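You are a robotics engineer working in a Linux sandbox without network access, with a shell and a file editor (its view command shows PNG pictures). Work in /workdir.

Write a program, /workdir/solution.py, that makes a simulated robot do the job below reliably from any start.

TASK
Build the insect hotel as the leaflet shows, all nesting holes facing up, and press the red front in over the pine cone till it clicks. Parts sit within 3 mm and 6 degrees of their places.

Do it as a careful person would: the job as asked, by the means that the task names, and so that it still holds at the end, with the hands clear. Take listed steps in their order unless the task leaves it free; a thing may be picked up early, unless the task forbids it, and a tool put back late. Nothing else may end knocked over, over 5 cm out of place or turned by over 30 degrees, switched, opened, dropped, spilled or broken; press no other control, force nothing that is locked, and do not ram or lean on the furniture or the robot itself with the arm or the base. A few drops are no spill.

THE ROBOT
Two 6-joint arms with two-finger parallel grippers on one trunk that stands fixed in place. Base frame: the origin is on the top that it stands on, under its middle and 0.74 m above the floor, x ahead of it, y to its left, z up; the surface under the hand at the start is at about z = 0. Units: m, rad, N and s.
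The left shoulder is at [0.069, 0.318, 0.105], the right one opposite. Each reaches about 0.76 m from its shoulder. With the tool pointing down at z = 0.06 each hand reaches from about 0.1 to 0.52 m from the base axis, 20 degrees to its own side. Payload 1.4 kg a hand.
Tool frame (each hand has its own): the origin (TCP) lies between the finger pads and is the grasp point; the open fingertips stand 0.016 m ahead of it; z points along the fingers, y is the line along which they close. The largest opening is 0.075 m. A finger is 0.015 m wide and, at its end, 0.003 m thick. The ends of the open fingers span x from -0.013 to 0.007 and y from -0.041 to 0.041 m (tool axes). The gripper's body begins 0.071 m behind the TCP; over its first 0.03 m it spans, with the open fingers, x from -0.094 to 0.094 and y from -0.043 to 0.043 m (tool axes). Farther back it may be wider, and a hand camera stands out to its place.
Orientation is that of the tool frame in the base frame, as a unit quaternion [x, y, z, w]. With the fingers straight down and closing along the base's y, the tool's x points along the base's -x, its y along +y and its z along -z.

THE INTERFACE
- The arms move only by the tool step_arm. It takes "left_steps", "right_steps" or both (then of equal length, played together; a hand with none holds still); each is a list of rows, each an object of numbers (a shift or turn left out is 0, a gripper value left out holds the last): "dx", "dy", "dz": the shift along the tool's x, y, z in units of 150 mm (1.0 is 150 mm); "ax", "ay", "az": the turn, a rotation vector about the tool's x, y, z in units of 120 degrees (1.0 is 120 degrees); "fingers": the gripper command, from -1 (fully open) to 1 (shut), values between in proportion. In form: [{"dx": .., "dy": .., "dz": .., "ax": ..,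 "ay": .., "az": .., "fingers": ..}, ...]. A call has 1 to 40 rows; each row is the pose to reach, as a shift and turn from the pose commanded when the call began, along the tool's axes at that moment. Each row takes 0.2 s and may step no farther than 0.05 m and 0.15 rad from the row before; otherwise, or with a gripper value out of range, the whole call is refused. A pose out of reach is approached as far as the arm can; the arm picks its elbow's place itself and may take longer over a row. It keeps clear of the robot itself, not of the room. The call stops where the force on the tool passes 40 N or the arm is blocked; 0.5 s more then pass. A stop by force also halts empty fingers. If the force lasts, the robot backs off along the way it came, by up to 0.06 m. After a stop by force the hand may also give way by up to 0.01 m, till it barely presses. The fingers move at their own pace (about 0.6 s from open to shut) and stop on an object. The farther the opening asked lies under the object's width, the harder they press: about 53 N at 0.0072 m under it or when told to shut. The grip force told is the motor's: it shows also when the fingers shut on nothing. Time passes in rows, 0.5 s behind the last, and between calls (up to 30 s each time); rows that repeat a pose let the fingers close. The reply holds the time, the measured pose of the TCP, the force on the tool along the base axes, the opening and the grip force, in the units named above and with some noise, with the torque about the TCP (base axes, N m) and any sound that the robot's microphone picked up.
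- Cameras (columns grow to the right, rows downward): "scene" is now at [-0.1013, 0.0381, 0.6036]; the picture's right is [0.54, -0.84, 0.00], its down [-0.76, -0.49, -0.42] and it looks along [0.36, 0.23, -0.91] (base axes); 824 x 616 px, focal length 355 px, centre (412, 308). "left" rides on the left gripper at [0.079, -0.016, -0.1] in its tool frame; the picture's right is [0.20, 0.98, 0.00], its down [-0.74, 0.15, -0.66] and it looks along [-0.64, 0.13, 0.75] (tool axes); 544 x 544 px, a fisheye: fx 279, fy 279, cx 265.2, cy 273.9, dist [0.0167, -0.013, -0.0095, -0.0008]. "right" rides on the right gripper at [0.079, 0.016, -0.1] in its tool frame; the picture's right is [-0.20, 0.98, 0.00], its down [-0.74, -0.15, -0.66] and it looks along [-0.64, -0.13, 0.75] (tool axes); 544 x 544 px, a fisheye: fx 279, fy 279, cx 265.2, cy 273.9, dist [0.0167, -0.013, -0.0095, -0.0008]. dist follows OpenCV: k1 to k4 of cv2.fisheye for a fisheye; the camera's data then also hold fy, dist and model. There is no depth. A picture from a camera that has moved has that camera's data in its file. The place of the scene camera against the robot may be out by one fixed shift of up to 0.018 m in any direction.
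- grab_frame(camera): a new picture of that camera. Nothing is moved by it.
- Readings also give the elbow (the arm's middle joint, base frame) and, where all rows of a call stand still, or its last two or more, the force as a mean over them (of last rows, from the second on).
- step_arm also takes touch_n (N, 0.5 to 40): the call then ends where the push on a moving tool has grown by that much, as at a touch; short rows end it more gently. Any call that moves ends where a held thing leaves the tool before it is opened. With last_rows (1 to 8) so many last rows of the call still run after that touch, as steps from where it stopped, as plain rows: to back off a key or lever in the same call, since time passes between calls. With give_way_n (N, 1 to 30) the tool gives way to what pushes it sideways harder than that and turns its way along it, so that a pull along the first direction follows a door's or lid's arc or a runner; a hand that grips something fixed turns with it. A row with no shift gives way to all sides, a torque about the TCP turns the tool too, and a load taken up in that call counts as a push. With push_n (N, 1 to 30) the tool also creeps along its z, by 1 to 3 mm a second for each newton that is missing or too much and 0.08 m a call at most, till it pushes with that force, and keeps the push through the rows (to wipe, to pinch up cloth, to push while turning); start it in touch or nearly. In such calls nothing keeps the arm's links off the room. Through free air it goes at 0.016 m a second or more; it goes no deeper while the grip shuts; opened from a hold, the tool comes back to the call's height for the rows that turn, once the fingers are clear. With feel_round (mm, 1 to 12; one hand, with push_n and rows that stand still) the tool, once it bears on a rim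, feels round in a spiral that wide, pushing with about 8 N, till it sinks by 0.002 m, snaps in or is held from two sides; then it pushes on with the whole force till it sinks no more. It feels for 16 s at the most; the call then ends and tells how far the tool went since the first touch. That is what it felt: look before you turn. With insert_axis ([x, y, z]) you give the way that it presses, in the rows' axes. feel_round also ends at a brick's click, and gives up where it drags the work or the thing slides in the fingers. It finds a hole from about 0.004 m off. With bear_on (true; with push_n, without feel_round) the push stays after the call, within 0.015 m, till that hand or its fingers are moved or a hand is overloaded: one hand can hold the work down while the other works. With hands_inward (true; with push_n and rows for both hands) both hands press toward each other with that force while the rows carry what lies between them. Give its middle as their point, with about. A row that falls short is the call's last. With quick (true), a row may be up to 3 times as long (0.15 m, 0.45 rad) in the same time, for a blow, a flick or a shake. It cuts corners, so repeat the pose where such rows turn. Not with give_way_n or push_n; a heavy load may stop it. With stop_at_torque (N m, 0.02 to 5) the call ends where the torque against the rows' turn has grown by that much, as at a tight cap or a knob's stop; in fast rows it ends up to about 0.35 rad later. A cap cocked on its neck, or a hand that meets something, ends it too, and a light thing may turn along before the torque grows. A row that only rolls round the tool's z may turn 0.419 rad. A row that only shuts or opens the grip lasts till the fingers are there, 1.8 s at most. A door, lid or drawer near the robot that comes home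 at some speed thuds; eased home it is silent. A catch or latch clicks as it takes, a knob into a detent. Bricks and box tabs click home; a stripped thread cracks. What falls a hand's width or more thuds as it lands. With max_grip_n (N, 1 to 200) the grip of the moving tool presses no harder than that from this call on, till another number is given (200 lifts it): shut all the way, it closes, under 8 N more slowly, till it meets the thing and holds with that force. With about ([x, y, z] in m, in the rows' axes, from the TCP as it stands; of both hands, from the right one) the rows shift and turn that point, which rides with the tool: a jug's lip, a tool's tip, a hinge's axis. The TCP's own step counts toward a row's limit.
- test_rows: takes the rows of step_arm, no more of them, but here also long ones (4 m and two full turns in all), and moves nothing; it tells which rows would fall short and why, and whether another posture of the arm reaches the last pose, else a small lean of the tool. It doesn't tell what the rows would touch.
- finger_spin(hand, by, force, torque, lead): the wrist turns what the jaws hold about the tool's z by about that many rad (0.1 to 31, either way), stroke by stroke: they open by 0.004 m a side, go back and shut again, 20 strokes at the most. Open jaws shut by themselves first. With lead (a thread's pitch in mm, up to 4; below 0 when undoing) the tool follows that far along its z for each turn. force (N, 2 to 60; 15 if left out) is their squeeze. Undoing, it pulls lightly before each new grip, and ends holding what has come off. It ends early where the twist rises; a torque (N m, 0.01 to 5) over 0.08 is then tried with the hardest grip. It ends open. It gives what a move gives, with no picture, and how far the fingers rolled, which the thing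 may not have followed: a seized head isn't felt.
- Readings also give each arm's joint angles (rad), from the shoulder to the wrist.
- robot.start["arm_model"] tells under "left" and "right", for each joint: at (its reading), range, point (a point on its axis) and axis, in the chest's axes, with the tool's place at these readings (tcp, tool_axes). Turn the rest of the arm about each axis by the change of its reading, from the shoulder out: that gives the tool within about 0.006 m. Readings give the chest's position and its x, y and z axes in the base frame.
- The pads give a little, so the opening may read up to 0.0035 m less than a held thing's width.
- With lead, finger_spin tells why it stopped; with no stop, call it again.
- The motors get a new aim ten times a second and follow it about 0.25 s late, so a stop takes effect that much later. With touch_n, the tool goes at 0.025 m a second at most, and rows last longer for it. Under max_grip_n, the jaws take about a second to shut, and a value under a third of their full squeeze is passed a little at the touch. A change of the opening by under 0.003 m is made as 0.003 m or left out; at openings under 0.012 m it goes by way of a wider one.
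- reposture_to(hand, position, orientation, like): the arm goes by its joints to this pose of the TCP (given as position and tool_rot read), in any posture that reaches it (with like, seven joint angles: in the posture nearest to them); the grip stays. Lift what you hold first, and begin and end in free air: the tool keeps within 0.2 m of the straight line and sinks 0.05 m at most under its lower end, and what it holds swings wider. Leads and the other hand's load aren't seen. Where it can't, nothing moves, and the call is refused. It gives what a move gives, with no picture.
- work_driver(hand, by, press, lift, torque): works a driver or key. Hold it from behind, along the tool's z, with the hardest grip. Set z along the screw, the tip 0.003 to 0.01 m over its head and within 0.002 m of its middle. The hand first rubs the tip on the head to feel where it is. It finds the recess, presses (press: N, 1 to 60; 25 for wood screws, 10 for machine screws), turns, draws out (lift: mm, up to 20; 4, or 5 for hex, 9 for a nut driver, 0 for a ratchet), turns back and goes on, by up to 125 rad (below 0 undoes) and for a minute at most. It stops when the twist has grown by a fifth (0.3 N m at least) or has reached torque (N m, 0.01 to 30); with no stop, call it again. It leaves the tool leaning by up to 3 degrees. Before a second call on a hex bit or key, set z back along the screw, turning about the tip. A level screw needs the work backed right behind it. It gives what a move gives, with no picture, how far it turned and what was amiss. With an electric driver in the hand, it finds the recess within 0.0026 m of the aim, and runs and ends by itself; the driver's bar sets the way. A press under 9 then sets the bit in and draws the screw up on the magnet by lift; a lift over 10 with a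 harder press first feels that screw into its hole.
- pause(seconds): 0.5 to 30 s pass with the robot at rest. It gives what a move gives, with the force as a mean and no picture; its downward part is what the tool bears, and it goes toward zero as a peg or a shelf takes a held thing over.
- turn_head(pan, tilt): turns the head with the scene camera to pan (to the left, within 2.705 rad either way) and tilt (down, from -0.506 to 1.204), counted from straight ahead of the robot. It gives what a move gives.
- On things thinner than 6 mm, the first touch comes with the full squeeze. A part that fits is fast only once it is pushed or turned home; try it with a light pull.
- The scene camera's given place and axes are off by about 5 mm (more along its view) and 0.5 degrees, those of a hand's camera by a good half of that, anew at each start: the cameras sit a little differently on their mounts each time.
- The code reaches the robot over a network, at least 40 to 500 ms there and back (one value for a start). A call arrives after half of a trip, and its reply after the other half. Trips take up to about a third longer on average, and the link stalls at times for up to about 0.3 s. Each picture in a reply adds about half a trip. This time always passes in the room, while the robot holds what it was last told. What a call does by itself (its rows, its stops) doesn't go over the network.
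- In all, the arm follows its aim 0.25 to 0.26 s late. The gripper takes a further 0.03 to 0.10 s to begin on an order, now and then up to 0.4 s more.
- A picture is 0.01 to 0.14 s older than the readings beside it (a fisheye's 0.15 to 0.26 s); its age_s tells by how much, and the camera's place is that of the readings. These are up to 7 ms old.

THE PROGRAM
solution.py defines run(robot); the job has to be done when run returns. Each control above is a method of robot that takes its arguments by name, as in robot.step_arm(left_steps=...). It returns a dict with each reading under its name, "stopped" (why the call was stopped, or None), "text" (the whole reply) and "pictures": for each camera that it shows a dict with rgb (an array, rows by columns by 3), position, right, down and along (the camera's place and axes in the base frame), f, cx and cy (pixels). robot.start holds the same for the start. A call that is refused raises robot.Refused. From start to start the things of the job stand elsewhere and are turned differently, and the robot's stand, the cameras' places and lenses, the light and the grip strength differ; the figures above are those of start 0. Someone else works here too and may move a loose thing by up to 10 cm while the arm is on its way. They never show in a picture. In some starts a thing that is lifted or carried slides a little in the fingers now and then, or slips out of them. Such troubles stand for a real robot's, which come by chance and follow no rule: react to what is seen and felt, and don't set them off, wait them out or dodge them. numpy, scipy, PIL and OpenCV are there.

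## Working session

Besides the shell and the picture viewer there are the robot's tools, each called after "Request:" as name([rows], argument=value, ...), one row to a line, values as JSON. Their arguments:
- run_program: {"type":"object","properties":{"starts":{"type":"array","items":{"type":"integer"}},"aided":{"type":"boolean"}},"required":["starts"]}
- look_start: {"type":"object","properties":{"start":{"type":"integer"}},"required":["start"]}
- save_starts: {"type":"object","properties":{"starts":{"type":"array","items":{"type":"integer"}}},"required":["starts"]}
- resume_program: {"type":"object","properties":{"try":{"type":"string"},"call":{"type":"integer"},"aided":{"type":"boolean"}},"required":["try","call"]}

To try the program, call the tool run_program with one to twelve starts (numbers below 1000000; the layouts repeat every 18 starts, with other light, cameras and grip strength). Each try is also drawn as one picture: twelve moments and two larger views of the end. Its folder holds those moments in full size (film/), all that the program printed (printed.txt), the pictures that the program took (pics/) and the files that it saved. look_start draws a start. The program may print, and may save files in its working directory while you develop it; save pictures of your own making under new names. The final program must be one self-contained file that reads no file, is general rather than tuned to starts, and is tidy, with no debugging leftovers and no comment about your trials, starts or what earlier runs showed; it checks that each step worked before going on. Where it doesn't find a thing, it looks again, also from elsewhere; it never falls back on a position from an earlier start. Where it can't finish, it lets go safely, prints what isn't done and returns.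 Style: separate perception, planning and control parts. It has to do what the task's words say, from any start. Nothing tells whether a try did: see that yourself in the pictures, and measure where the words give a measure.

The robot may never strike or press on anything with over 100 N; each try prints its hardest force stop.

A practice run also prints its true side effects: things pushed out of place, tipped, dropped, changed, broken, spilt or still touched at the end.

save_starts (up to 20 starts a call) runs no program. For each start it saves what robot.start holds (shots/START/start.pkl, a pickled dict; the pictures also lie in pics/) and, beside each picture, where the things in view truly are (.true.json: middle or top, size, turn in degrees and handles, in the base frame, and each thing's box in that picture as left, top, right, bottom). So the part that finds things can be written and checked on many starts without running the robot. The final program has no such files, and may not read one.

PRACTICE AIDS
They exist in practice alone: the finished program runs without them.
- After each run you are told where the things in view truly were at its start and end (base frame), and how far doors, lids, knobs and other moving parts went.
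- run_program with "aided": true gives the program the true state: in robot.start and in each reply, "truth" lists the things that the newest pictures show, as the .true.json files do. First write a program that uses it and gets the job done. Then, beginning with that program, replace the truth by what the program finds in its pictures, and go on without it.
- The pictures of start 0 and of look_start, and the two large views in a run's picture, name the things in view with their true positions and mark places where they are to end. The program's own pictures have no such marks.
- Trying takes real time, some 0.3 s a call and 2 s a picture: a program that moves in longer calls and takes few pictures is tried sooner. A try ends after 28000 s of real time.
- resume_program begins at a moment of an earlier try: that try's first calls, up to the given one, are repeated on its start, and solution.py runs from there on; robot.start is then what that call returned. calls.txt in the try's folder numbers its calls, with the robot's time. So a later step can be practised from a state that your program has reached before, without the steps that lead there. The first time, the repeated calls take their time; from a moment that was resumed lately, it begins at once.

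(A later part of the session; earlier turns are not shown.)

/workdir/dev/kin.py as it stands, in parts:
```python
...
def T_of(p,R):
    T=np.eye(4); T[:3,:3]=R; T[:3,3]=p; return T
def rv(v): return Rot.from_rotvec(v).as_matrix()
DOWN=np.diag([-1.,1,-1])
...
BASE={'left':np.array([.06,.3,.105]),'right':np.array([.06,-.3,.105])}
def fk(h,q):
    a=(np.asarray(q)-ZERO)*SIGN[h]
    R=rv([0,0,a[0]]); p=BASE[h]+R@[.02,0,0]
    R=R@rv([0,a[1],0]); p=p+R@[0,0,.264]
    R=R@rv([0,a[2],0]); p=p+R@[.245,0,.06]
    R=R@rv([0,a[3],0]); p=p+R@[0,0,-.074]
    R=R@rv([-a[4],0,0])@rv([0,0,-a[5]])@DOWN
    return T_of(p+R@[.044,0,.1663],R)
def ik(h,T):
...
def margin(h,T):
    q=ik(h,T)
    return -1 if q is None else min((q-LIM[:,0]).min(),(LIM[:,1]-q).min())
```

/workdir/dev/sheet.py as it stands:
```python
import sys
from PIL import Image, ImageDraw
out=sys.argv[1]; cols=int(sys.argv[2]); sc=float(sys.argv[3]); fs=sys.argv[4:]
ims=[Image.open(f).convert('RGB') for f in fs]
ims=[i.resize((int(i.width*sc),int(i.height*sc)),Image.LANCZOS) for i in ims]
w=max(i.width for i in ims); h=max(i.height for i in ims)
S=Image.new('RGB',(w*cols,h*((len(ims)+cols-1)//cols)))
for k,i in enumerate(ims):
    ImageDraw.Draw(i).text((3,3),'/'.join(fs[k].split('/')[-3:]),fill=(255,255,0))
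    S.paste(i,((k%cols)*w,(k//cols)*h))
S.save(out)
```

```bash
cd /workdir
cat > dev/base.py <<'E'
import numpy as np, time, pickle
def tool(p,yaw=0,pitch=0,roll=0):
    return T_of(p,rv([0,0,np.radians(yaw)])@rv([0,-np.radians(pitch),0])@rv([0,0,np.radians(roll)])@DOWN)
def rtool(h,p,pitch=0,roll=0):
    return tool(p,np.degrees(np.arctan2(p[1]-BASE[h][1],p[0]-.06)),pitch,roll)
class Bot:
    def __init__(s,robot):
        s.r=robot; s.last=robot.start; s.log=[]; s.pics=[]
        s.cmd={h:s.read(h) for h in('left','right')}
    def read(s,h):
        return T_of(s.last[h+'_position'],Rot.from_quat(s.last[h+'_tool_rot']).as_matrix())
    def call(s,name,**k):
        t=time.time()
        r=getattr(s.r,name)(**k)
        if 'left_position' in r: s.last=r
        s.log.append((name,k,{a:b for a,b in r.items() if a!='pictures'},{h:s.cmd[h].copy() for h in s.cmd},time.time()-t))
        return r
    def row(s,h,T,fingers=None):
        D=np.linalg.inv(s.cmd[h])@T; d=D[:3,3]; a=Rot.from_matrix(D[:3,:3]).as_rotvec()
        r=dict(zip(('dx','dy','dz','ax','ay','az'),map(float,list(d/.15)+list(a/np.radians(120)))))
        if fingers is not None: r['fingers']=fingers
        return r
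    def move(s,h,T,step=0.04,fingers=None,joint=False,hold=0,**k):
        A=s.cmd[h]; D=np.linalg.inv(A)@T; d=D[:3,3]; a=Rot.from_matrix(D[:3,:3]).as_rotvec()
        n=int(max(1,np.ceil(np.linalg.norm(d)/step),np.ceil(np.linalg.norm(a)/.12)))
        if margin(h,T)<0.01: print('UNREACHABLE',T[:3,3],ik(h,T)); return
        P=[A@T_of(d*i/n,rv(a*i/n)) for i in range(1,n+1)]
        if joint or min(margin(h,X) for X in P)<0.005:
            n=int(n*1.5)+1; q0=ik(h,A); q1=ik(h,T); P=[fk(h,q0+(q1-q0)*i/n) for i in range(1,n+1)]
        rows=[s.row(h,X,fingers) for X in P+[T]*hold]; s.cmd[h]=T.copy()
        r=s.call('step_arm',**{h+'_steps':rows},**k); s.rep(h,r); return r
    def repo(s,h,T,**k):
        old=s.cmd[h]; s.cmd[h]=T.copy()
        try:
            r=s.call('reposture_to',hand=h,position=list(map(float,T[:3,3])),orientation=list(map(float,Rot.from_matrix(T[:3,:3]).as_quat())),**k)
        except s.r.Refused as e:
            s.cmd[h]=old; print('refused',e); return None
        s.rep(h,r); return r
    def rep(s,h,r):
        M=s.read(h); C=s.cmd[h]
        print(f"{len(s.log)} t={r['time']} {h[0]}",C[:3,3].round(3),'err',((M[:3,3]-C[:3,3])*1e3).round(1),np.degrees(Rot.from_matrix(M[:3,:3]@C[:3,:3].T).as_rotvec()).round(1),'dq',((ik(h,M)-ik(h,C))*1e3).round().astype(int),'F',r[h+'_wrist_force'],'w',r[h+'_width'],r['stopped'] or '',[v for k,v in r.items() if 'reach' in k or 'sound' in k] or '')
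    def pic(s,cam,tag=''):
        r=s.call('grab_frame',camera=cam); p=dict(r['pictures'][cam]); p['cam']=cam; p['tag']=tag; p['n']=len(s.log)
        p['read']={a:b for a,b in s.last.items() if a not in('pictures','text','truth')}; p['truth']=r.get('truth')
        s.pics.append(p); return p
    def save(s):
        pickle.dump({'log':s.log,'pics':s.pics,'start':{a:b for a,b in s.r.start.items() if a!='pictures'}},open('data.pkl','wb'))
def run(robot):
    b=Bot(robot)
    try: main(b)
    finally: b.save()
E
cat > dev/e1.py <<'E'
def main(b):
    L,R='left','right'
    for h,sg in((L,1),(R,-1)):
        b.move(h,tool([0.40,0.3*sg,0.2],0,30))
        b.repo(h,tool([0.38,0.3*sg,0.22],0,35))
    # leaflet and hotel with left
    for p,yaw,pitch,roll in [([.36,.05,.22],-20,35,0),([.42,.0,.2],0,30,0),([.48,.03,.24],0,45,0),([.49,.03,.17],0,35,0),([.48,-.02,.13],0,30,0),([.42,0.02,.125],0,15,0),([.36,.02,.125],0,0,0),([.30,.02,.125],0,0,0),([.24,.02,.13],0,0,0),([.32,.06,.13],-60,10,0),([.36,.0,.13],-90,10,0),([.42,.0,.13],-90,15,0),([.42,.07,.13],-110,15,0)]:
        if b.move(L,tool(p,yaw,pitch,roll),hold=1): b.pic(L)
    b.move(L,tool([.36,.3,.2],0,30))
    for p,yaw,pitch,roll in [([.42,-.1,.2],0,30,0),([.48,-.13,.24],0,45,0),([.49,-.13,.17],0,35,0),([.48,-.11,.12],0,25,0),([.42,-.03,.125],40,20,0),([.42,-.06,.13],100,15,0),([.33,-.02,.13],90,10,0),([.4,-.17,.13],90,15,0),([.4,-.24,.14],90,15,0),([.4,-.32,.14],90,15,0),([.4,-.40,.14],90,15,0),([.4,-.3,.15],0,15,0),([.4,-.3,.14],-90,10,0),([.4,-.23,.14],-80,10,0),([.38,-.17,.13],-70,10,0),([.38,-.2,.13],0,10,0)]:
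        if b.move(R,tool(p,yaw,pitch,roll),hold=1): b.pic(R)
    b.move(R,tool([.3,-.2,.22],0,40))
    b.move(R,tool([.3,-.08,.25],70,60)); b.move(L,tool([.33,.1,.25],0,45)); b.pic(R)
    b.call('turn_head',pan=0,tilt=0.8); b.pic('scene')
    b.move(L,tool([.33,.1,.25],0,45),fingers=1,hold=3); b.pic(R); b.pic(L)
    b.move(L,tool([.33,.1,.25],-40,45,-60),fingers=1); b.pic(R); b.pic('scene')
    b.move(L,tool([.33,.1,.25],-40,45,100),fingers=.3); b.pic(R); b.pic('scene')
E
cat dev/kin.py dev/base.py dev/e1.py > solution.py
```

```text
(no output)
```

Request:
run_program(starts=[17], aided=true)

```text
start 17: the program ran to its end; ended at 95 s after 72 calls; force stops 0; side effects: none; picture: runs/004_start17/film.png
truly, at the start (base frame, m): short divider middle [0.4, -0.145, 0.038], turned 0.0 degrees; long divider middle [0.4, -0.205, 0.038], turned 0.0 degrees; bamboo tube middle [0.217, 0.414, 0.046], turned 28.0 degrees; bamboo tube middle [0.149, 0.038, 0.034], turned -76.0 degrees; bamboo tube middle [0.152, 0.304, 0.034], turned 122.0 degrees; bamboo tube middle [0.305, 0.37, 0.046], turned 110.0 degrees; bamboo tube middle [0.353, 0.309, 0.046], turned -16.0 degrees; bamboo tube middle [0.305, 0.25, 0.046], turned -150.0 degrees; bamboo tube middle [0.48, 0.252, 0.046], turned -99.0 degrees; drilled block middle [0.151, -0.212, 0.034], turned 22.0 degrees; drilled block middle [0.157, -0.066, 0.034], turned 158.0 degrees; drilled block middle [0.282, -0.147, 0.046], turned 96.0 degrees; nesting brick middle [0.227, -0.304, 0.046], turned -22.0 degrees; reed bundle middle [0.385, 0.19, 0.046], turned -90.0 degrees; pine cone middle [0.465, 0.168, 0.033], turned -97.0 degrees; roof board middle [0.4, -0.274, 0.052], turned 0.0 degrees
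truly, at the end (base frame, m): short divider middle [0.4, -0.145, 0.038], turned 0.0 degrees; long divider middle [0.4, -0.205, 0.038], turned 0.0 degrees; bamboo tube middle [0.217, 0.414, 0.046], turned 28.0 degrees; bamboo tube middle [0.148, 0.375, 0.034], turned 70.0 degrees; bamboo tube middle [0.149, 0.038, 0.034], turned -76.0 degrees; bamboo tube middle [0.152, 0.304, 0.034], turned 122.0 degrees; bamboo tube middle [0.305, 0.37, 0.046], turned 110.0 degrees; bamboo tube middle [0.353, 0.309, 0.046], turned -16.0 degrees; bamboo tube middle [0.305, 0.25, 0.046], turned -150.0 degrees; bamboo tube middle [0.48, 0.252, 0.046], turned -99.0 degrees; drilled block middle [0.151, -0.212, 0.034], turned 22.0 degrees; drilled block middle [0.157, -0.066, 0.034], turned 158.0 degrees; drilled block middle [0.282, -0.147, 0.046], turned 96.0 degrees; nesting brick middle [0.227, -0.304, 0.046], turned -22.0 degrees; reed bundle middle [0.385, 0.19, 0.046], turned -90.0 degrees; pine cone middle [0.465, 0.168, 0.033], turned -97.0 degrees
   4 -10  -1] F [0.1, 0.4, -0.1] w 0.0749  
32 t=40.1 r [ 0.49 -0.13  0.17] err [ 0.1 -1.3  1.5] [ 0.  -0.4  0.4] dq [-3 -9  9 -9 -3 -9] F [0.2, 0.6, 0.7] w 0.0749  
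34 t=42.0 r [ 0.48 -0.11  0.12] err [ 1.7 -0.8  0.5] [-0.1 -0.2 -0.1] dq [-2  3 -6  1  3 -1] F [-1.6, 0.1, -0.5] w 0.0749  
36 t=44.6 r [ 0.42  -0.03   0.125] err [ 0.3  0.7 -0.2] [ 0.2 -0.2 -0.1] dq [ 1 -2  4 -7  0  2] F [3.3, 1.5, 1.5] w 0.0749  
38 t=47.8 r [ 0.42 -0.06  0.13] err [0.9 2.5 0.6] [ 0.4 -0.5 -0.1] dq [  3  -2   1 -11  -1   5] F [-0.9, -0.3, -0.4] w 0.0749  
40 t=49.8 r [ 0.33 -0.02  0.13] err [-1.  -2.5 -1.7] [-0.4  0.1  0.3] dq [-1 -5 14 -1  3 -6] F [-0.3, -0.5, -0.4] w 0.0749  
42 t=52.2 r [ 0.4  -0.17  0.13] err [ 0.3 -3.8  1.5] [-0.2  0.  -0.2] dq [-9 -2 -4  9  3 -6] F [-0.1, 0.1, -0.9] w 0.0749  
44 t=54.0 r [ 0.4  -0.24  0.14] err [-1.8 -0.3 -0.3] [-0.3  0.1 -0.2] dq [ 2 -5  8 -1  5  5] F [0.6, 0.2, 1.1] w 0.0749  
46 t=56.0 r [ 0.4  -0.32  0.14] err [-1.1 -1.3  3. ] [-0.4 -0.3 -0.2] dq [-1 -9 -1  3  6  3] F [1.5, -0.2, 0.9] w 0.0749  
UNREACHABLE [ 0.4  -0.4   0.14] [-0.28751495  0.34804884  1.333161    1.53621947  1.31997991 -1.8678765 ]
48 t=60.2 r [ 0.4  -0.3   0.15] err [ 0.4 -0.4 -0.7] [ 0.2 -0.1  0.3] dq [-3  0  3 -4 -5 -6] F [0.0, 0.9, 0.2] w 0.0749  
50 t=64.4 r [ 0.4  -0.3   0.14] err [-0.6  0.   0.6] [-0.2 -0.1  0.3] dq [ 2 -4  3 -2  4 -4] F [-0.8, -0.2, -0.1] w 0.0749  
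52 t=66.2 r [ 0.4  -0.23  0.14] err [ 1.   0.8 -0.7] [ 0.2 -0.3 -0. ] dq [  1  -2   6 -10  -2   1] F [-0.8, -0.4, -0.6] w 0.0749  
54 t=68.0 r [ 0.38 -0.17  0.13] err [ 0.7  1.4 -0.6] [ 0.1  0.1 -0.1] dq [ 2  6 -5  1 -2  3] F [-0.7, 0.5, 0.5] w 0.0749  
56 t=71.6 r [ 0.38 -0.2   0.13] err [-0.3  0.2 -1.7] [-0.3  0.1 -0.3] dq [ 3  2  4 -2  6  7] F [0.6, 0.2, -0.5] w 0.0749  
58 t=73.7 r [ 0.3  -0.2   0.22] err [-1.4 -1.9  1.2] [ 0.   0.4 -0.1] dq [-7 -1 -7 13 -6 -2] F [0.5, -0.9, -1.1] w 0.0749  
59 t=76.7 r [ 0.3  -0.08  0.25] err [-0.9  0.1 -1.9] [-0.2  0.2 -0.1] dq [ 4 -3  7 -2  6  4] F [0.1, 0.6, -0.4] w 0.0749  
60 t=78.7 l [0.33 0.1  0.25] err [-1.  -0.3  3.3] [-0.3 -0.  -0.1] dq [  1  -1 -12   9  -3   1] F [-1.0, 0.9, -1.6] w 0.0749  
64 t=83.1 l [0.33 0.1  0.25] err [-0.5  0.1  2.9] [0.1 0.1 0. ] dq [  1   5 -18  16   1   2] F [-0.1, 0.1, -0.4] w 0.0  
67 t=87.5 l [0.33 0.1  0.25] err [-0.9 -0.6 -0.8] [ 0.2 -0.1 -0.1] dq [ 6 -1  4 -1  6  1] F [-0.3, 0.6, 0.7] w 0.0  
70 t=94.0 l [0.33 0.1  0.25] err [ 0.3  0.  -0.5] [ 0.2  0.1 -0.3] dq [-2  5 -4  4 -3 -7] F [1.1, -0.5, -0.1] w 0.0259
```

```bash
cd /workdir; head -20 runs/004_start17/printed.txt; ls runs/004_start17/pics/*.png | xargs -n1 basename | tr '\n' ' '; python3 dev/sheet.py view/a.png 3 1.1 $(ls runs/004_start17/pics/*_left.png | sed -n 2,7p)
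```

```text
1 t=1.7 l [0.4 0.3 0.2] err [-1.1 -0.1 -0.8] [-0.2  0.2 -0.2] dq [-2 -2  4  2 -5 -3] F [-1.0, -1.2, 0.0] w 0.0749  
2 t=2.8 l [0.38 0.3  0.22] err [0.6 0.2 0.5] [-0.1 -0.   0.1] dq [-2  2 -4  1 -2  1] F [0.0, 0.0, 0.0] w 0.0749  
3 t=4.7 r [ 0.4 -0.3  0.2] err [ 0.7  0.7 -0.8] [0.  0.5 0. ] dq [ 2  9 -9  7  1  2] F [2.9, -0.1, 1.4] w 0.0749  
4 t=5.8 r [ 0.38 -0.3   0.22] err [ 0.3  0.3 -0.5] [ 0.   0.3 -0.1] dq [ 1  6 -5  5  1  3] F [1.0, 0.0, -0.1] w 0.0749  
5 t=8.2 l [0.36 0.05 0.22] err [-2.7  0.2  3. ] [-0.3 -0.1 -0.1] dq [ 3 -9 -1  6 -2  2] F [-0.1, 0.9, 0.5] w 0.0749  
7 t=10.1 l [0.42 0.   0.2 ] err [-2.3 -0.9  1.4] [ 0.2  0.2 -0.4] dq [  5   9 -23  19  -1  -3] F [-1.3, 0.7, -0.8] w 0.0749  
9 t=12.2 l [0.48 0.03 0.24] err [-3.2  0.1 -1.3] [-0.1  0.4 -0.3] dq [  1 -14  24  -5  -7   1] F [0.8, 0.2, -0.7] w 0.0749  
11 t=14.0 l [0.49 0.03 0.17] err [-1.5  0.6  1.5] [-0.1 -0.2 -0.4] dq [  0 -16  22 -12  -3  -6] F [-0.3, -0.6, -0.3] w 0.0749  
13 t=15.8 l [ 0.48 -0.02  0.13] err [-1.3  0.5  2.3] [ 0.1 -0.2  0. ] dq [ 2 -8  6  1  4  1] F [-0.9, 0.2, 0.4] w 0.0749  
15 t=17.8 l [0.42  0.02  0.125] err [-1.6 -1.6 -1. ] [ 0.2  0.1 -0.1] dq [6 2 0 2 4 4] F [-1.1, 1.0, 0.1] w 0.0749  
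UNREACHABLE [0.36  0.02  0.125] [0.68319145 0.7531827  0.78602559 1.60238437 1.57079633 0.68319145]
17 t=20.0 l [0.3   0.02  0.125] err [ 2.5 -1.4 -1.7] [ 0.2 -0.1 -0.2] dq [  0  14 -15   2   4  -4] F [0.8, -1.1, -0.4] w 0.0749  
19 t=21.9 l [0.24 0.02 0.13] err [ 0.4 -1.9 -0.4] [ 0.3  0.1 -0.2] dq [  4  13 -16   9   2   0] F [0.6, -0.6, -0.1] w 0.0749  
21 t=25.1 l [0.32 0.06 0.13] err [-0.6 -0.5 -0.9] [0.3 0.  0. ] dq [ 4  3 -1  1  5  4] F [0.9, -0.9, -0.1] w 0.0749  
23 t=27.5 l [0.36 0.   0.13] err [1.1 1.4 2.5] [ 0.1 -0.1  0.3] dq [ -3   2 -13  11   3   1] F [-0.6, 1.4, -0.7] w 0.0749  
UNREACHABLE [0.42 0.   0.13] [ 0.69385095  0.90026733  0.47739479  1.59422453  1.37048214 -0.85985042]
25 t=29.5 l [0.42 0.07 0.13] err [ 1.5 -0.3 -3. ] [ 0.2 -0.3  0.2] dq [  1   1  11 -15   6   3] F [1.0, -0.3, 0.0] w 0.0749  
27 t=34.1 l [0.36 0.3  0.2 ] err [-1.  -0.7 -1. ] [-0.2  0.1 -0.3] dq [ 0 -3  6 -1 -5 -3] F [-1.1, -0.4, -0.2] w 0.0749  
28 t=36.3 r [ 0.42 -0.1   0.2 ] err [ 0.1 -1.5 -0.4] [ 0.4 -0.3  0.5] dq [ -6 -14  22 -19  -8 -11] F [-0.8, -0.5, -0.1] w 0.0749  
30 t=38.3 r [ 0.48 -0.13  0.24] err [-0.1 -0.3 -2.4] [0.2 0.6 0.2] dq [ -4   4   0   4 -10  -1] F [0.1, 0.4, -0.1] w 0.0749  
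000_left.png 000_right.png 000_scene.png 007_left.png 009_left.png 012_left.png 014_left.png 016_left.png 019_left.png 021_left.png 023_left.png 026_left.png 028_left.png 030_left.png 034_right.png 036_right.png 039_right.png 041_right.png 043_right.png 046_right.png 048_right.png 050_right.png 053_right.png 055_right.png 058_right.png 060_right.png 063_right.png 065_right.png 068_right.png 073_right.png 075_scene.png 077_right.png 078_left.png 081_right.png 082_scene.png 085_right.png 086_scene.png 
```

View /workdir/view/a.png

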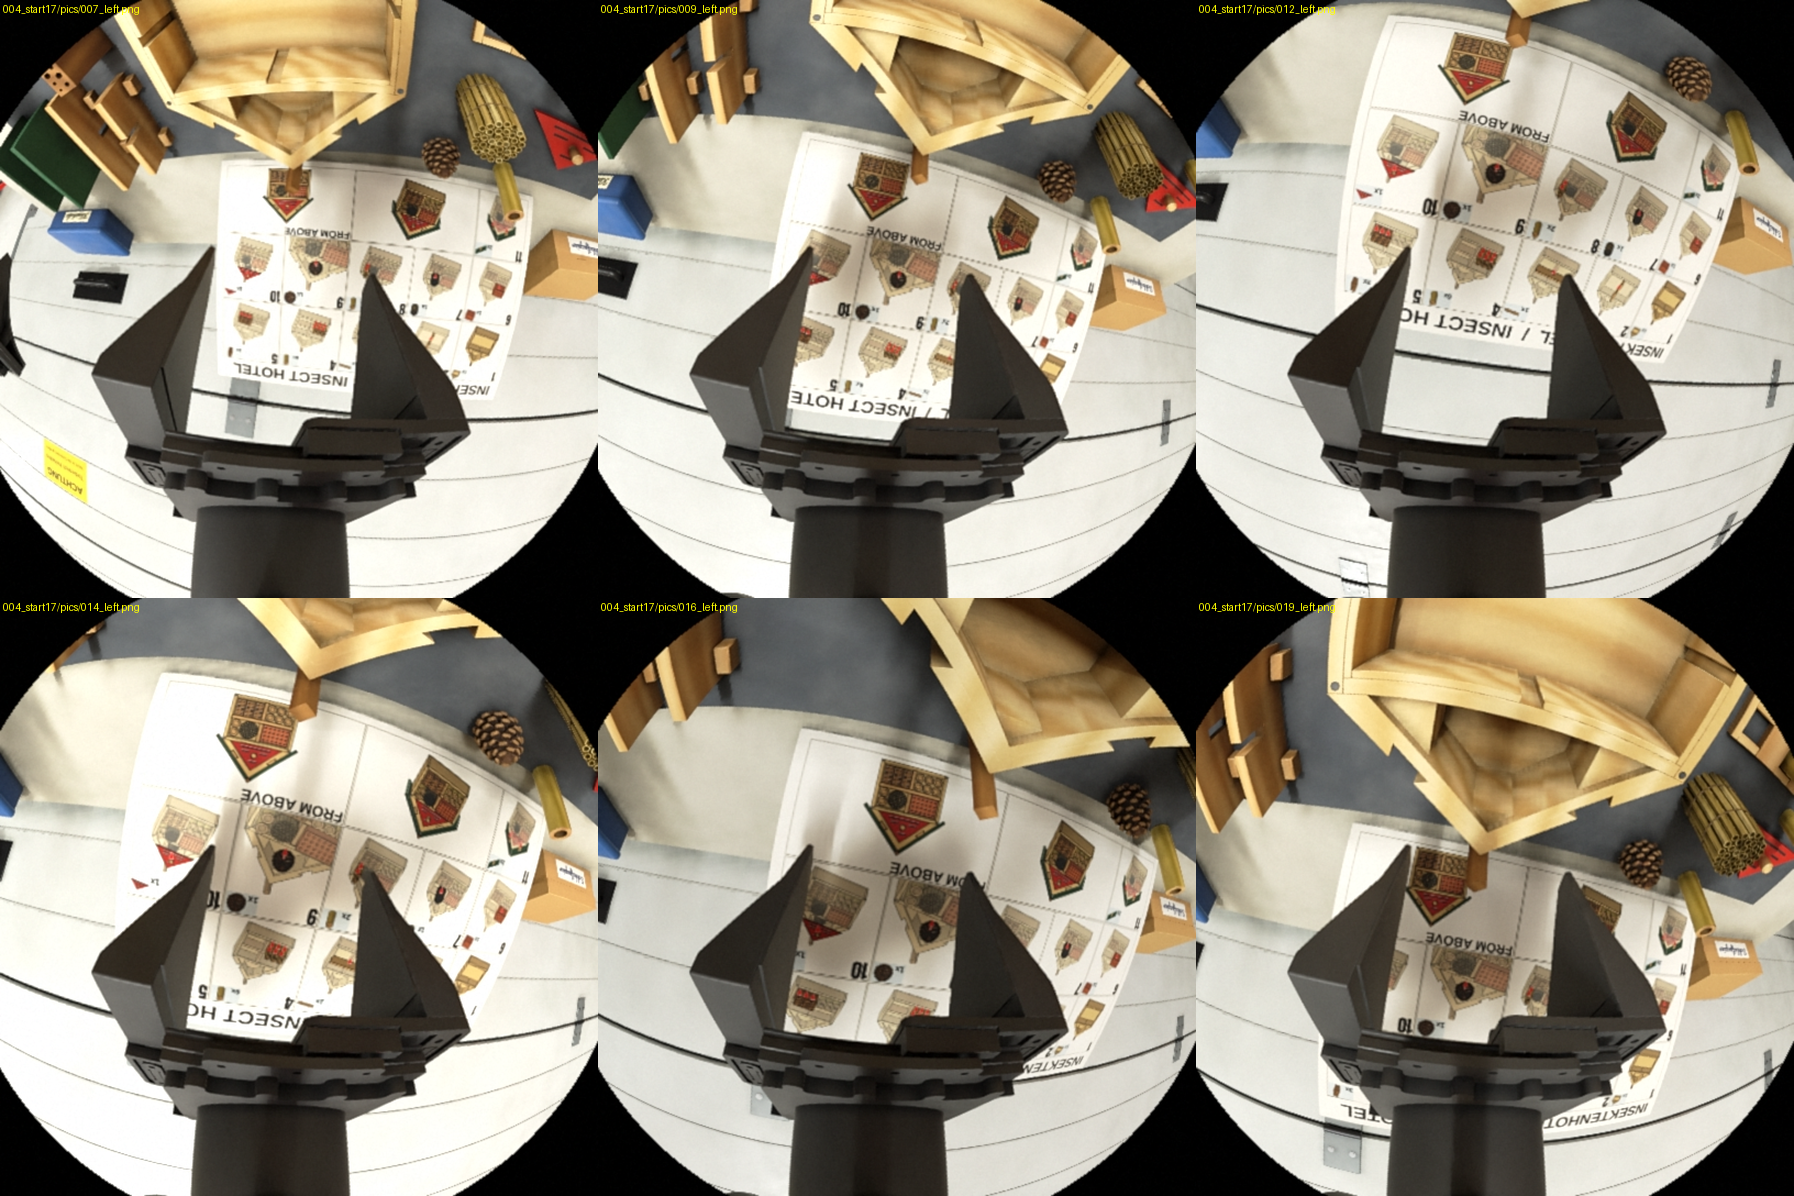

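```bash
cd /workdir; python3 -c "
from PIL import Image
P='runs/004_start17/pics/'
a=Image.open(P+'016_left.png').crop((230,135,340,245)).rotate(180).resize((770,770),Image.BICUBIC)
b=Image.open(P+'014_left.png').crop((350,125,460,235)).rotate(180).resize((770,770),Image.BICUBIC)
S=Image.new('RGB',(1540,770)); S.paste(a,(0,0)); S.paste(b,(770,0)); S.save('view/a.png')
S=Image.new('RGB',(544*3,400*2))
for k,n in enumerate(['021_left','023_left','026_left','028_left','030_left','048_right']):
    S.paste(Image.open(P+n+'.png').crop((0,0,544,400)),(k%3*544,k//3*400))
S.save('view/b.png')
"
```

```text
(no output)
```

View /workdir/view/a.png

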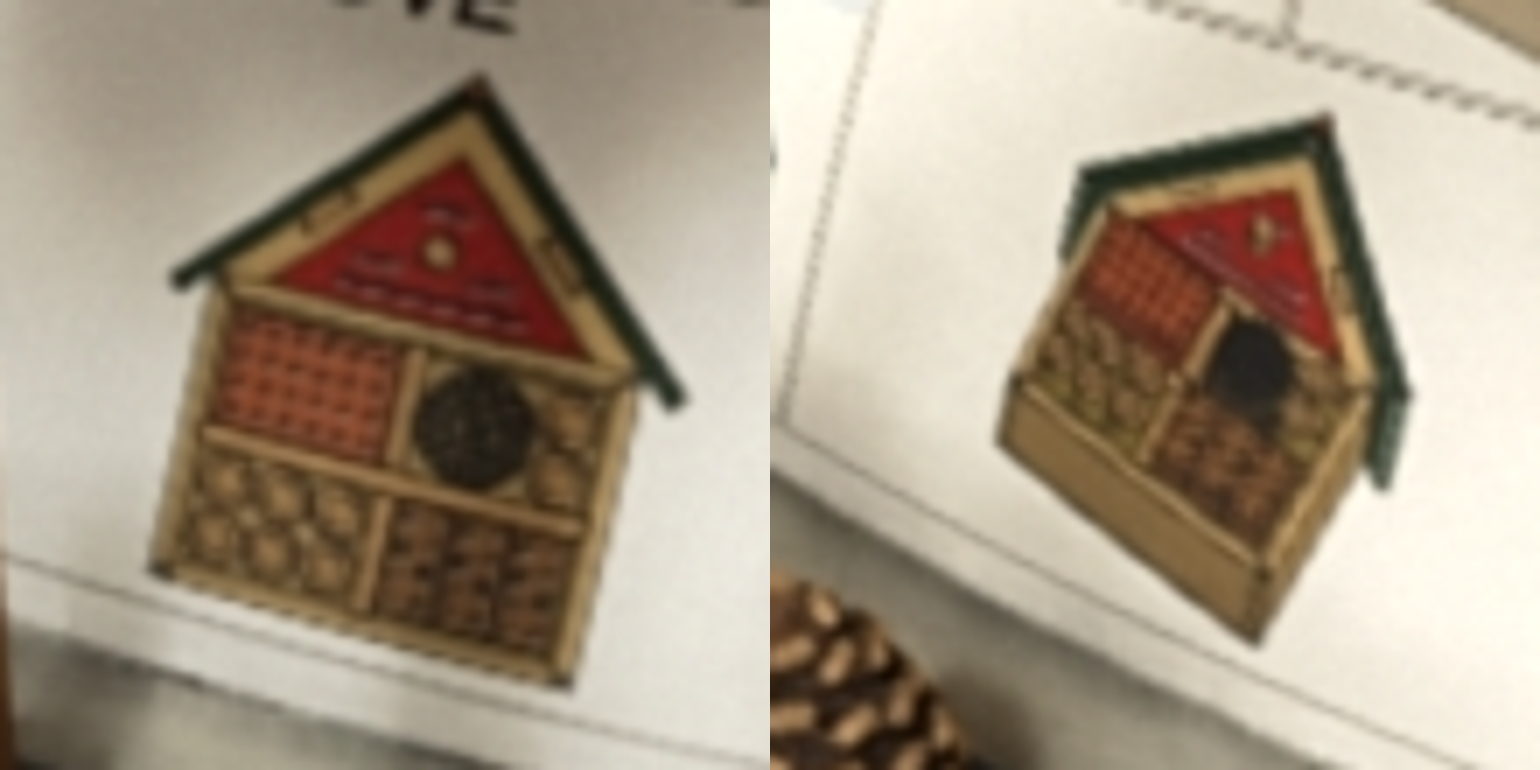

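View /workdir/view/b.png

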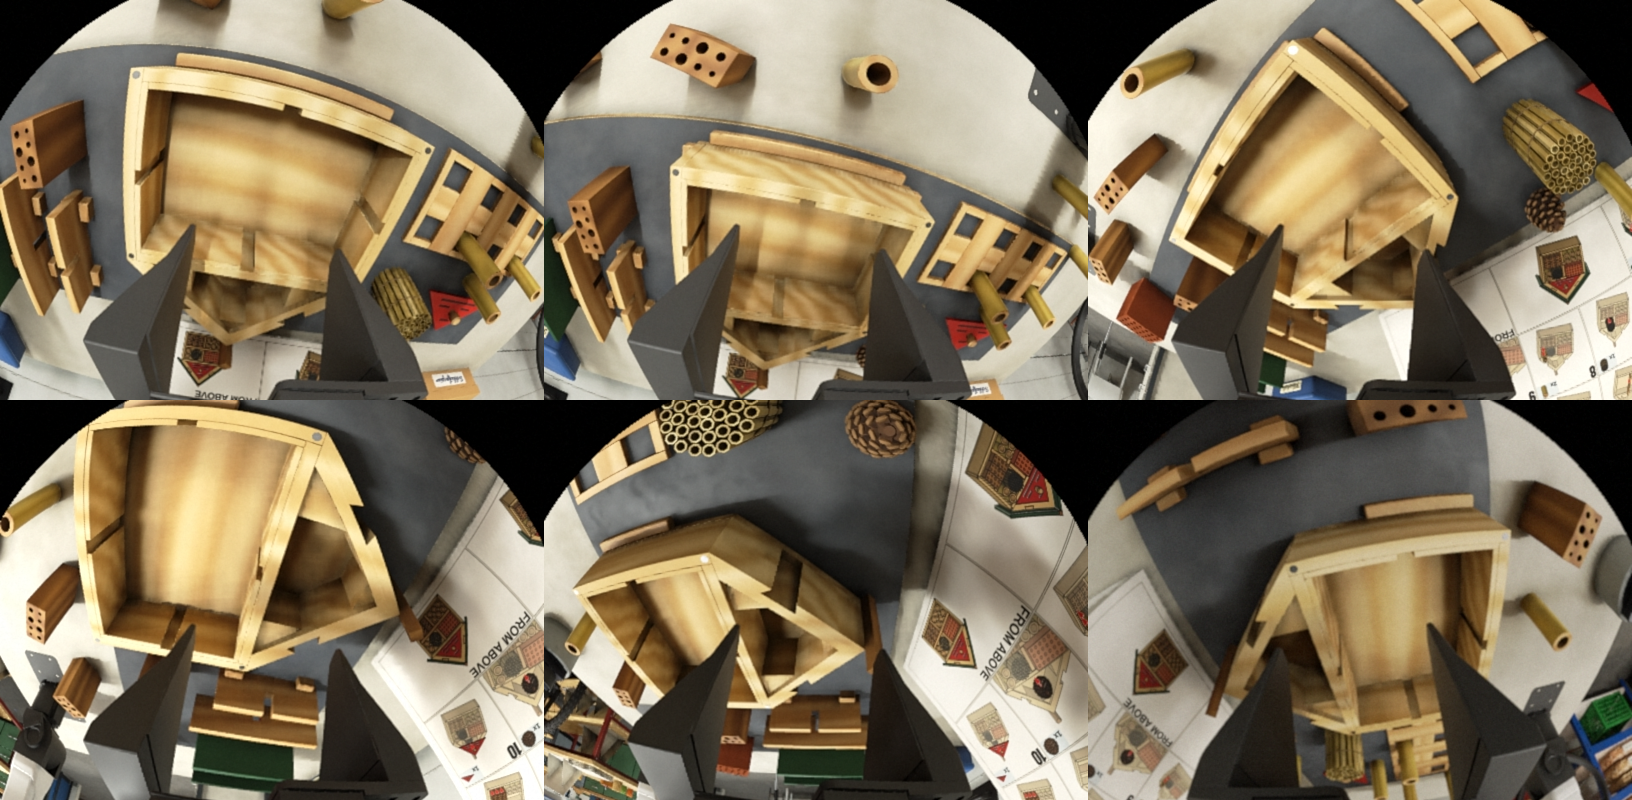

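```bash
cd /workdir
python3 -c "
from PIL import Image
P='runs/004_start17/pics/'
S=Image.new('RGB',(544*3,400*2))
for k,n in enumerate(['053_right','055_right','058_right','060_right','063_right','065_right']):
    S.paste(Image.open(P+n+'.png').crop((0,0,544,400)),(k%3*544,k//3*400))
S.save('view/b.png')
S=Image.new('RGB',(544*3,450*2))
for k,n in enumerate(['073_right','081_right','085_right','078_left','082_scene','086_scene']):
    i=Image.open(P+n+'.png').convert('RGB').point(lambda v:255*(v/255)**.6)
    i=i.crop((0,60,544,510)) if 'scene' not in n else i.crop((230,130,502,355)).resize((544,450),Image.BICUBIC)
    S.paste(i,(k%3*544,k//3*450))
S.save('view/a.png')
"
```

```text
(no output)
```

View /workdir/view/b.png

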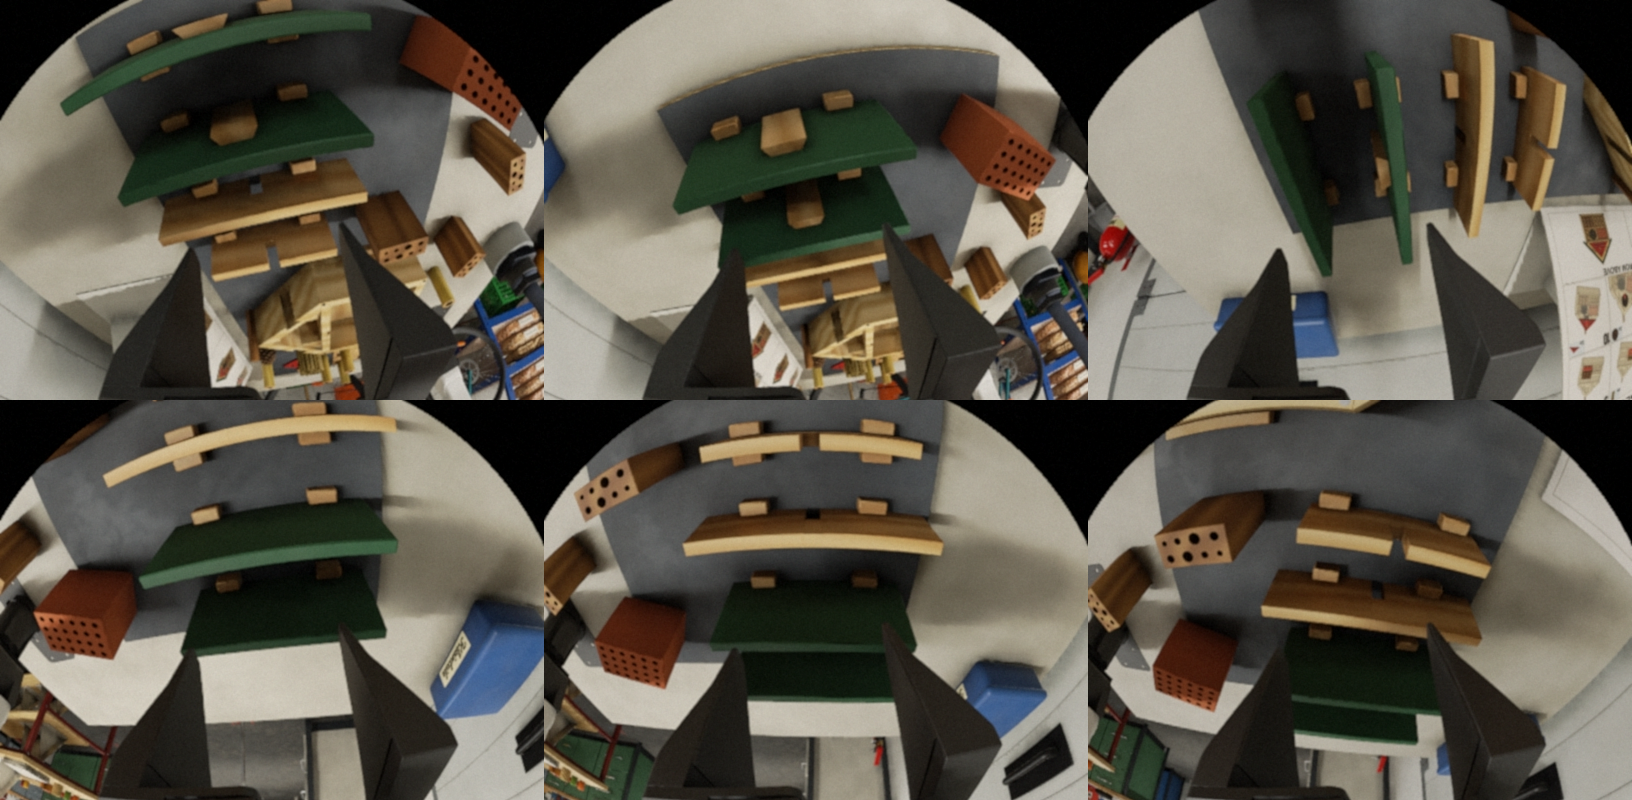

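View /workdir/view/a.png

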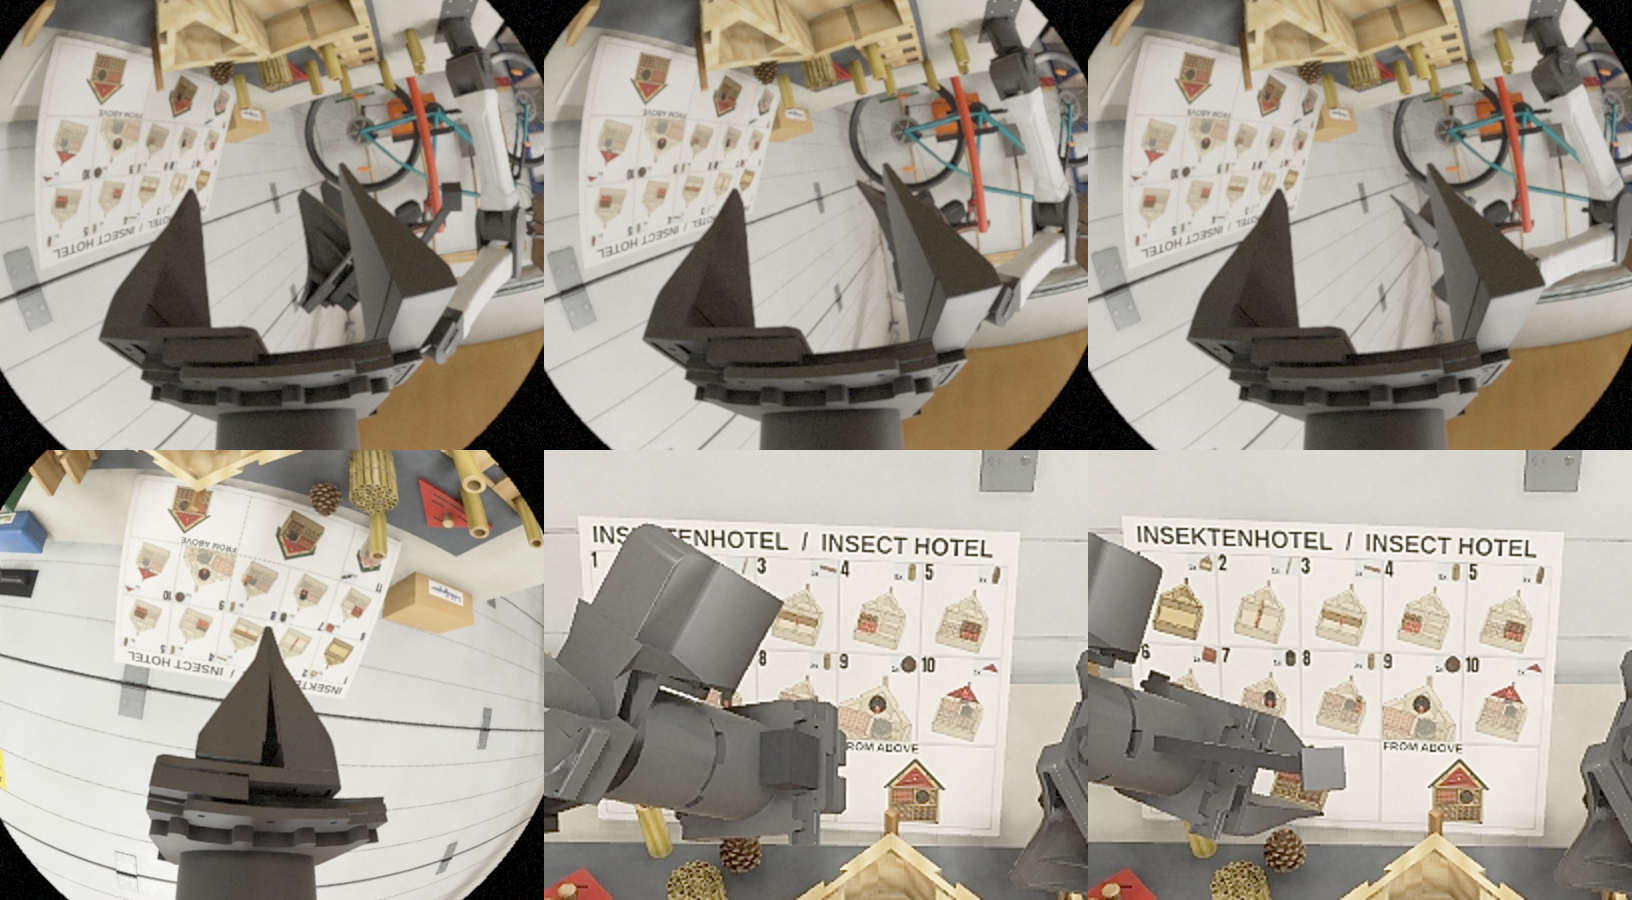

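```bash
cd /workdir
cat > dev/truecam.py <<'E'
import sys; sys.path.insert(0,'/workdir/dev')
from kin import *
import pickle, itertools
from scipy.optimize import least_squares
def camT(p):
    R=np.array([p['right'],p['down'],p['along']]).T; u,_,v=np.linalg.svd(R); return T_of(p['position'],u@v)
def proj(p,T,X):
    c=(X-T[:3,3])@T[:3,:3]
    if p.get('model')=='fisheye':
        r=np.hypot(c[...,0],c[...,1]); th=np.arctan2(r,c[...,2]); k=p['dist']; t2=th*th
        d=th*(1+t2*(k[0]+t2*(k[1]+t2*(k[2]+t2*k[3]))))/np.maximum(r,1e-9)
        return np.stack([p['cx']+p['f']*d*c[...,0],p['cy']+p['fy']*d*c[...,1]],-1)
    return np.stack([p['cx']+p['f']*c[...,0]/c[...,2],p['cy']+p['f']*c[...,1]/c[...,2]],-1)
SG=np.array(list(itertools.product((-.5,.5),repeat=3)))
def upd(T,x): return T_of(T[:3,3]+x[:3],rv(x[3:6])@T[:3,:3])
def truecam(p,truth=None):
    th=[t for t in (truth or p['truth']) if 'box' in t and t.get('tilt',0)==0 and 'centre' in t]
    T0=camT(p); H,W=p['rgb'].shape[:2]
    th=[t for t in th if min(t['box'])>0 and t['box'][2]<W and t['box'][3]<H]
    if len(th)<3: return None,None,len(th)
    X=np.array([t['centre']+(SG*t['size'])@rv([0,0,np.radians(t['yaw'])]).T for t in th]); B=np.array([t['box'] for t in th])
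    def res(x):
        u=proj(p,upd(T0,x),X); return (np.c_[u.min(1),u.max(1)]-B).ravel()
    s=least_squares(res,np.zeros(6),loss='soft_l1',f_scale=1)
    return upd(T0,s.x),np.sqrt(np.mean(s.fun**2)),len(th)
if __name__=='__main__':
    np.set_printoptions(precision=1,suppress=True,linewidth=200)
    d=pickle.load(open(sys.argv[1]+'/data.pkl','rb'))
    for p in d['pics']:
        T,e,n=truecam(p); h=p['cam']
        if T is None: continue
        C=camT(p)
        if h=='scene': print(h,n,'%.2f'%e,(T[:3,3]-C[:3,3])*1e3,np.degrees(Rot.from_matrix(T[:3,:3]@C[:3,:3].T).as_rotvec())); continue
        M=T_of(p['read'][h+'_position'],Rot.from_quat(p['read'][h+'_tool_rot']).as_matrix()); X=np.linalg.inv(M)@C
        Tt=T@np.linalg.inv(X); E=np.linalg.inv(M)@Tt
        print(h[0],p['n'],n,'%.2f'%e,'tcp w',(Tt[:3,3]-M[:3,3])*1e3,'rot w',np.degrees(Rot.from_matrix(Tt[:3,:3]@M[:3,:3].T).as_rotvec()),'| tool',E[:3,3]*1e3,np.degrees(Rot.from_matrix(E[:3,:3]).as_rotvec()),'X',X[:3,3]*1e3)
E
python3 dev/truecam.py runs/004_start17
```

```text
(no output)
```

```bash
cd /workdir; python3 -c "
import pickle
d=pickle.load(open('runs/004_start17/data.pkl','rb'))
p=d['pics'][6]; print(p.keys()); print(p['truth'][:3]); print([t['name'] for t in p['truth']])
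print({t['name']:t for p in d['pics'] for t in p['truth']}.keys(), [t for p in d['pics'] for t in p['truth'] if t['name']=='roof board'][:1])
"; cat runs/004_start17/pics/021_left.json
```

```text
dict_keys(['position', 'right', 'down', 'along', 'f', 'cx', 'cy', 'fy', 'dist', 'model', 'age_s', 'rgb', 'cam', 'tag', 'n', 'read', 'truth'])
[{'name': 'short divider', 'centre': [0.4, -0.145, 0.038], 'size': [0.117, 0.009, 0.052], 'yaw': 0.0, 'tilt': 0, 'foot_top_z': [0.012, 0.064]}, {'name': 'long divider', 'centre': [0.4, -0.205, 0.038], 'size': [0.165, 0.009, 0.052], 'yaw': 0.0, 'tilt': 0, 'foot_top_z': [0.012, 0.064]}, {'name': 'bamboo tube', 'centre': [0.217, 0.414, 0.046], 'size': [0.024, 0.024, 0.068], 'yaw': 28.0, 'tilt': 0, 'foot_top_z': [0.012, 0.08]}]
['short divider', 'long divider', 'bamboo tube', 'bamboo tube', 'bamboo tube', 'bamboo tube', 'bamboo tube', 'bamboo tube', 'bamboo tube', 'bamboo tube', 'drilled block', 'drilled block', 'drilled block', 'nesting brick', 'reed bundle', 'pine cone']
dict_keys(['short divider', 'long divider', 'bamboo tube', 'drilled block', 'nesting brick', 'reed bundle', 'pine cone', 'roof board']) [{'name': 'roof board', 'centre': [0.4, -0.274, 0.052], 'size': [0.146, 0.016, 0.079], 'yaw': 0.0, 'tilt': 0, 'foot_top_z': [0.012, 0.091]}]
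{"position": [0.2234, 0.0022, 0.2238], "right": [-0.1984, 0.9802, 0.0024], "down": [0.7379, 0.1477, 0.6585], "along": [0.645, 0.1325, -0.7526], "f": 279.0, "cx": 265.2, "cy": 273.9, "fy": 279.0, "dist": [0.0167, -0.013, -0.0095, -0.0008], "model": "fisheye", "age_s": 0.177}
```

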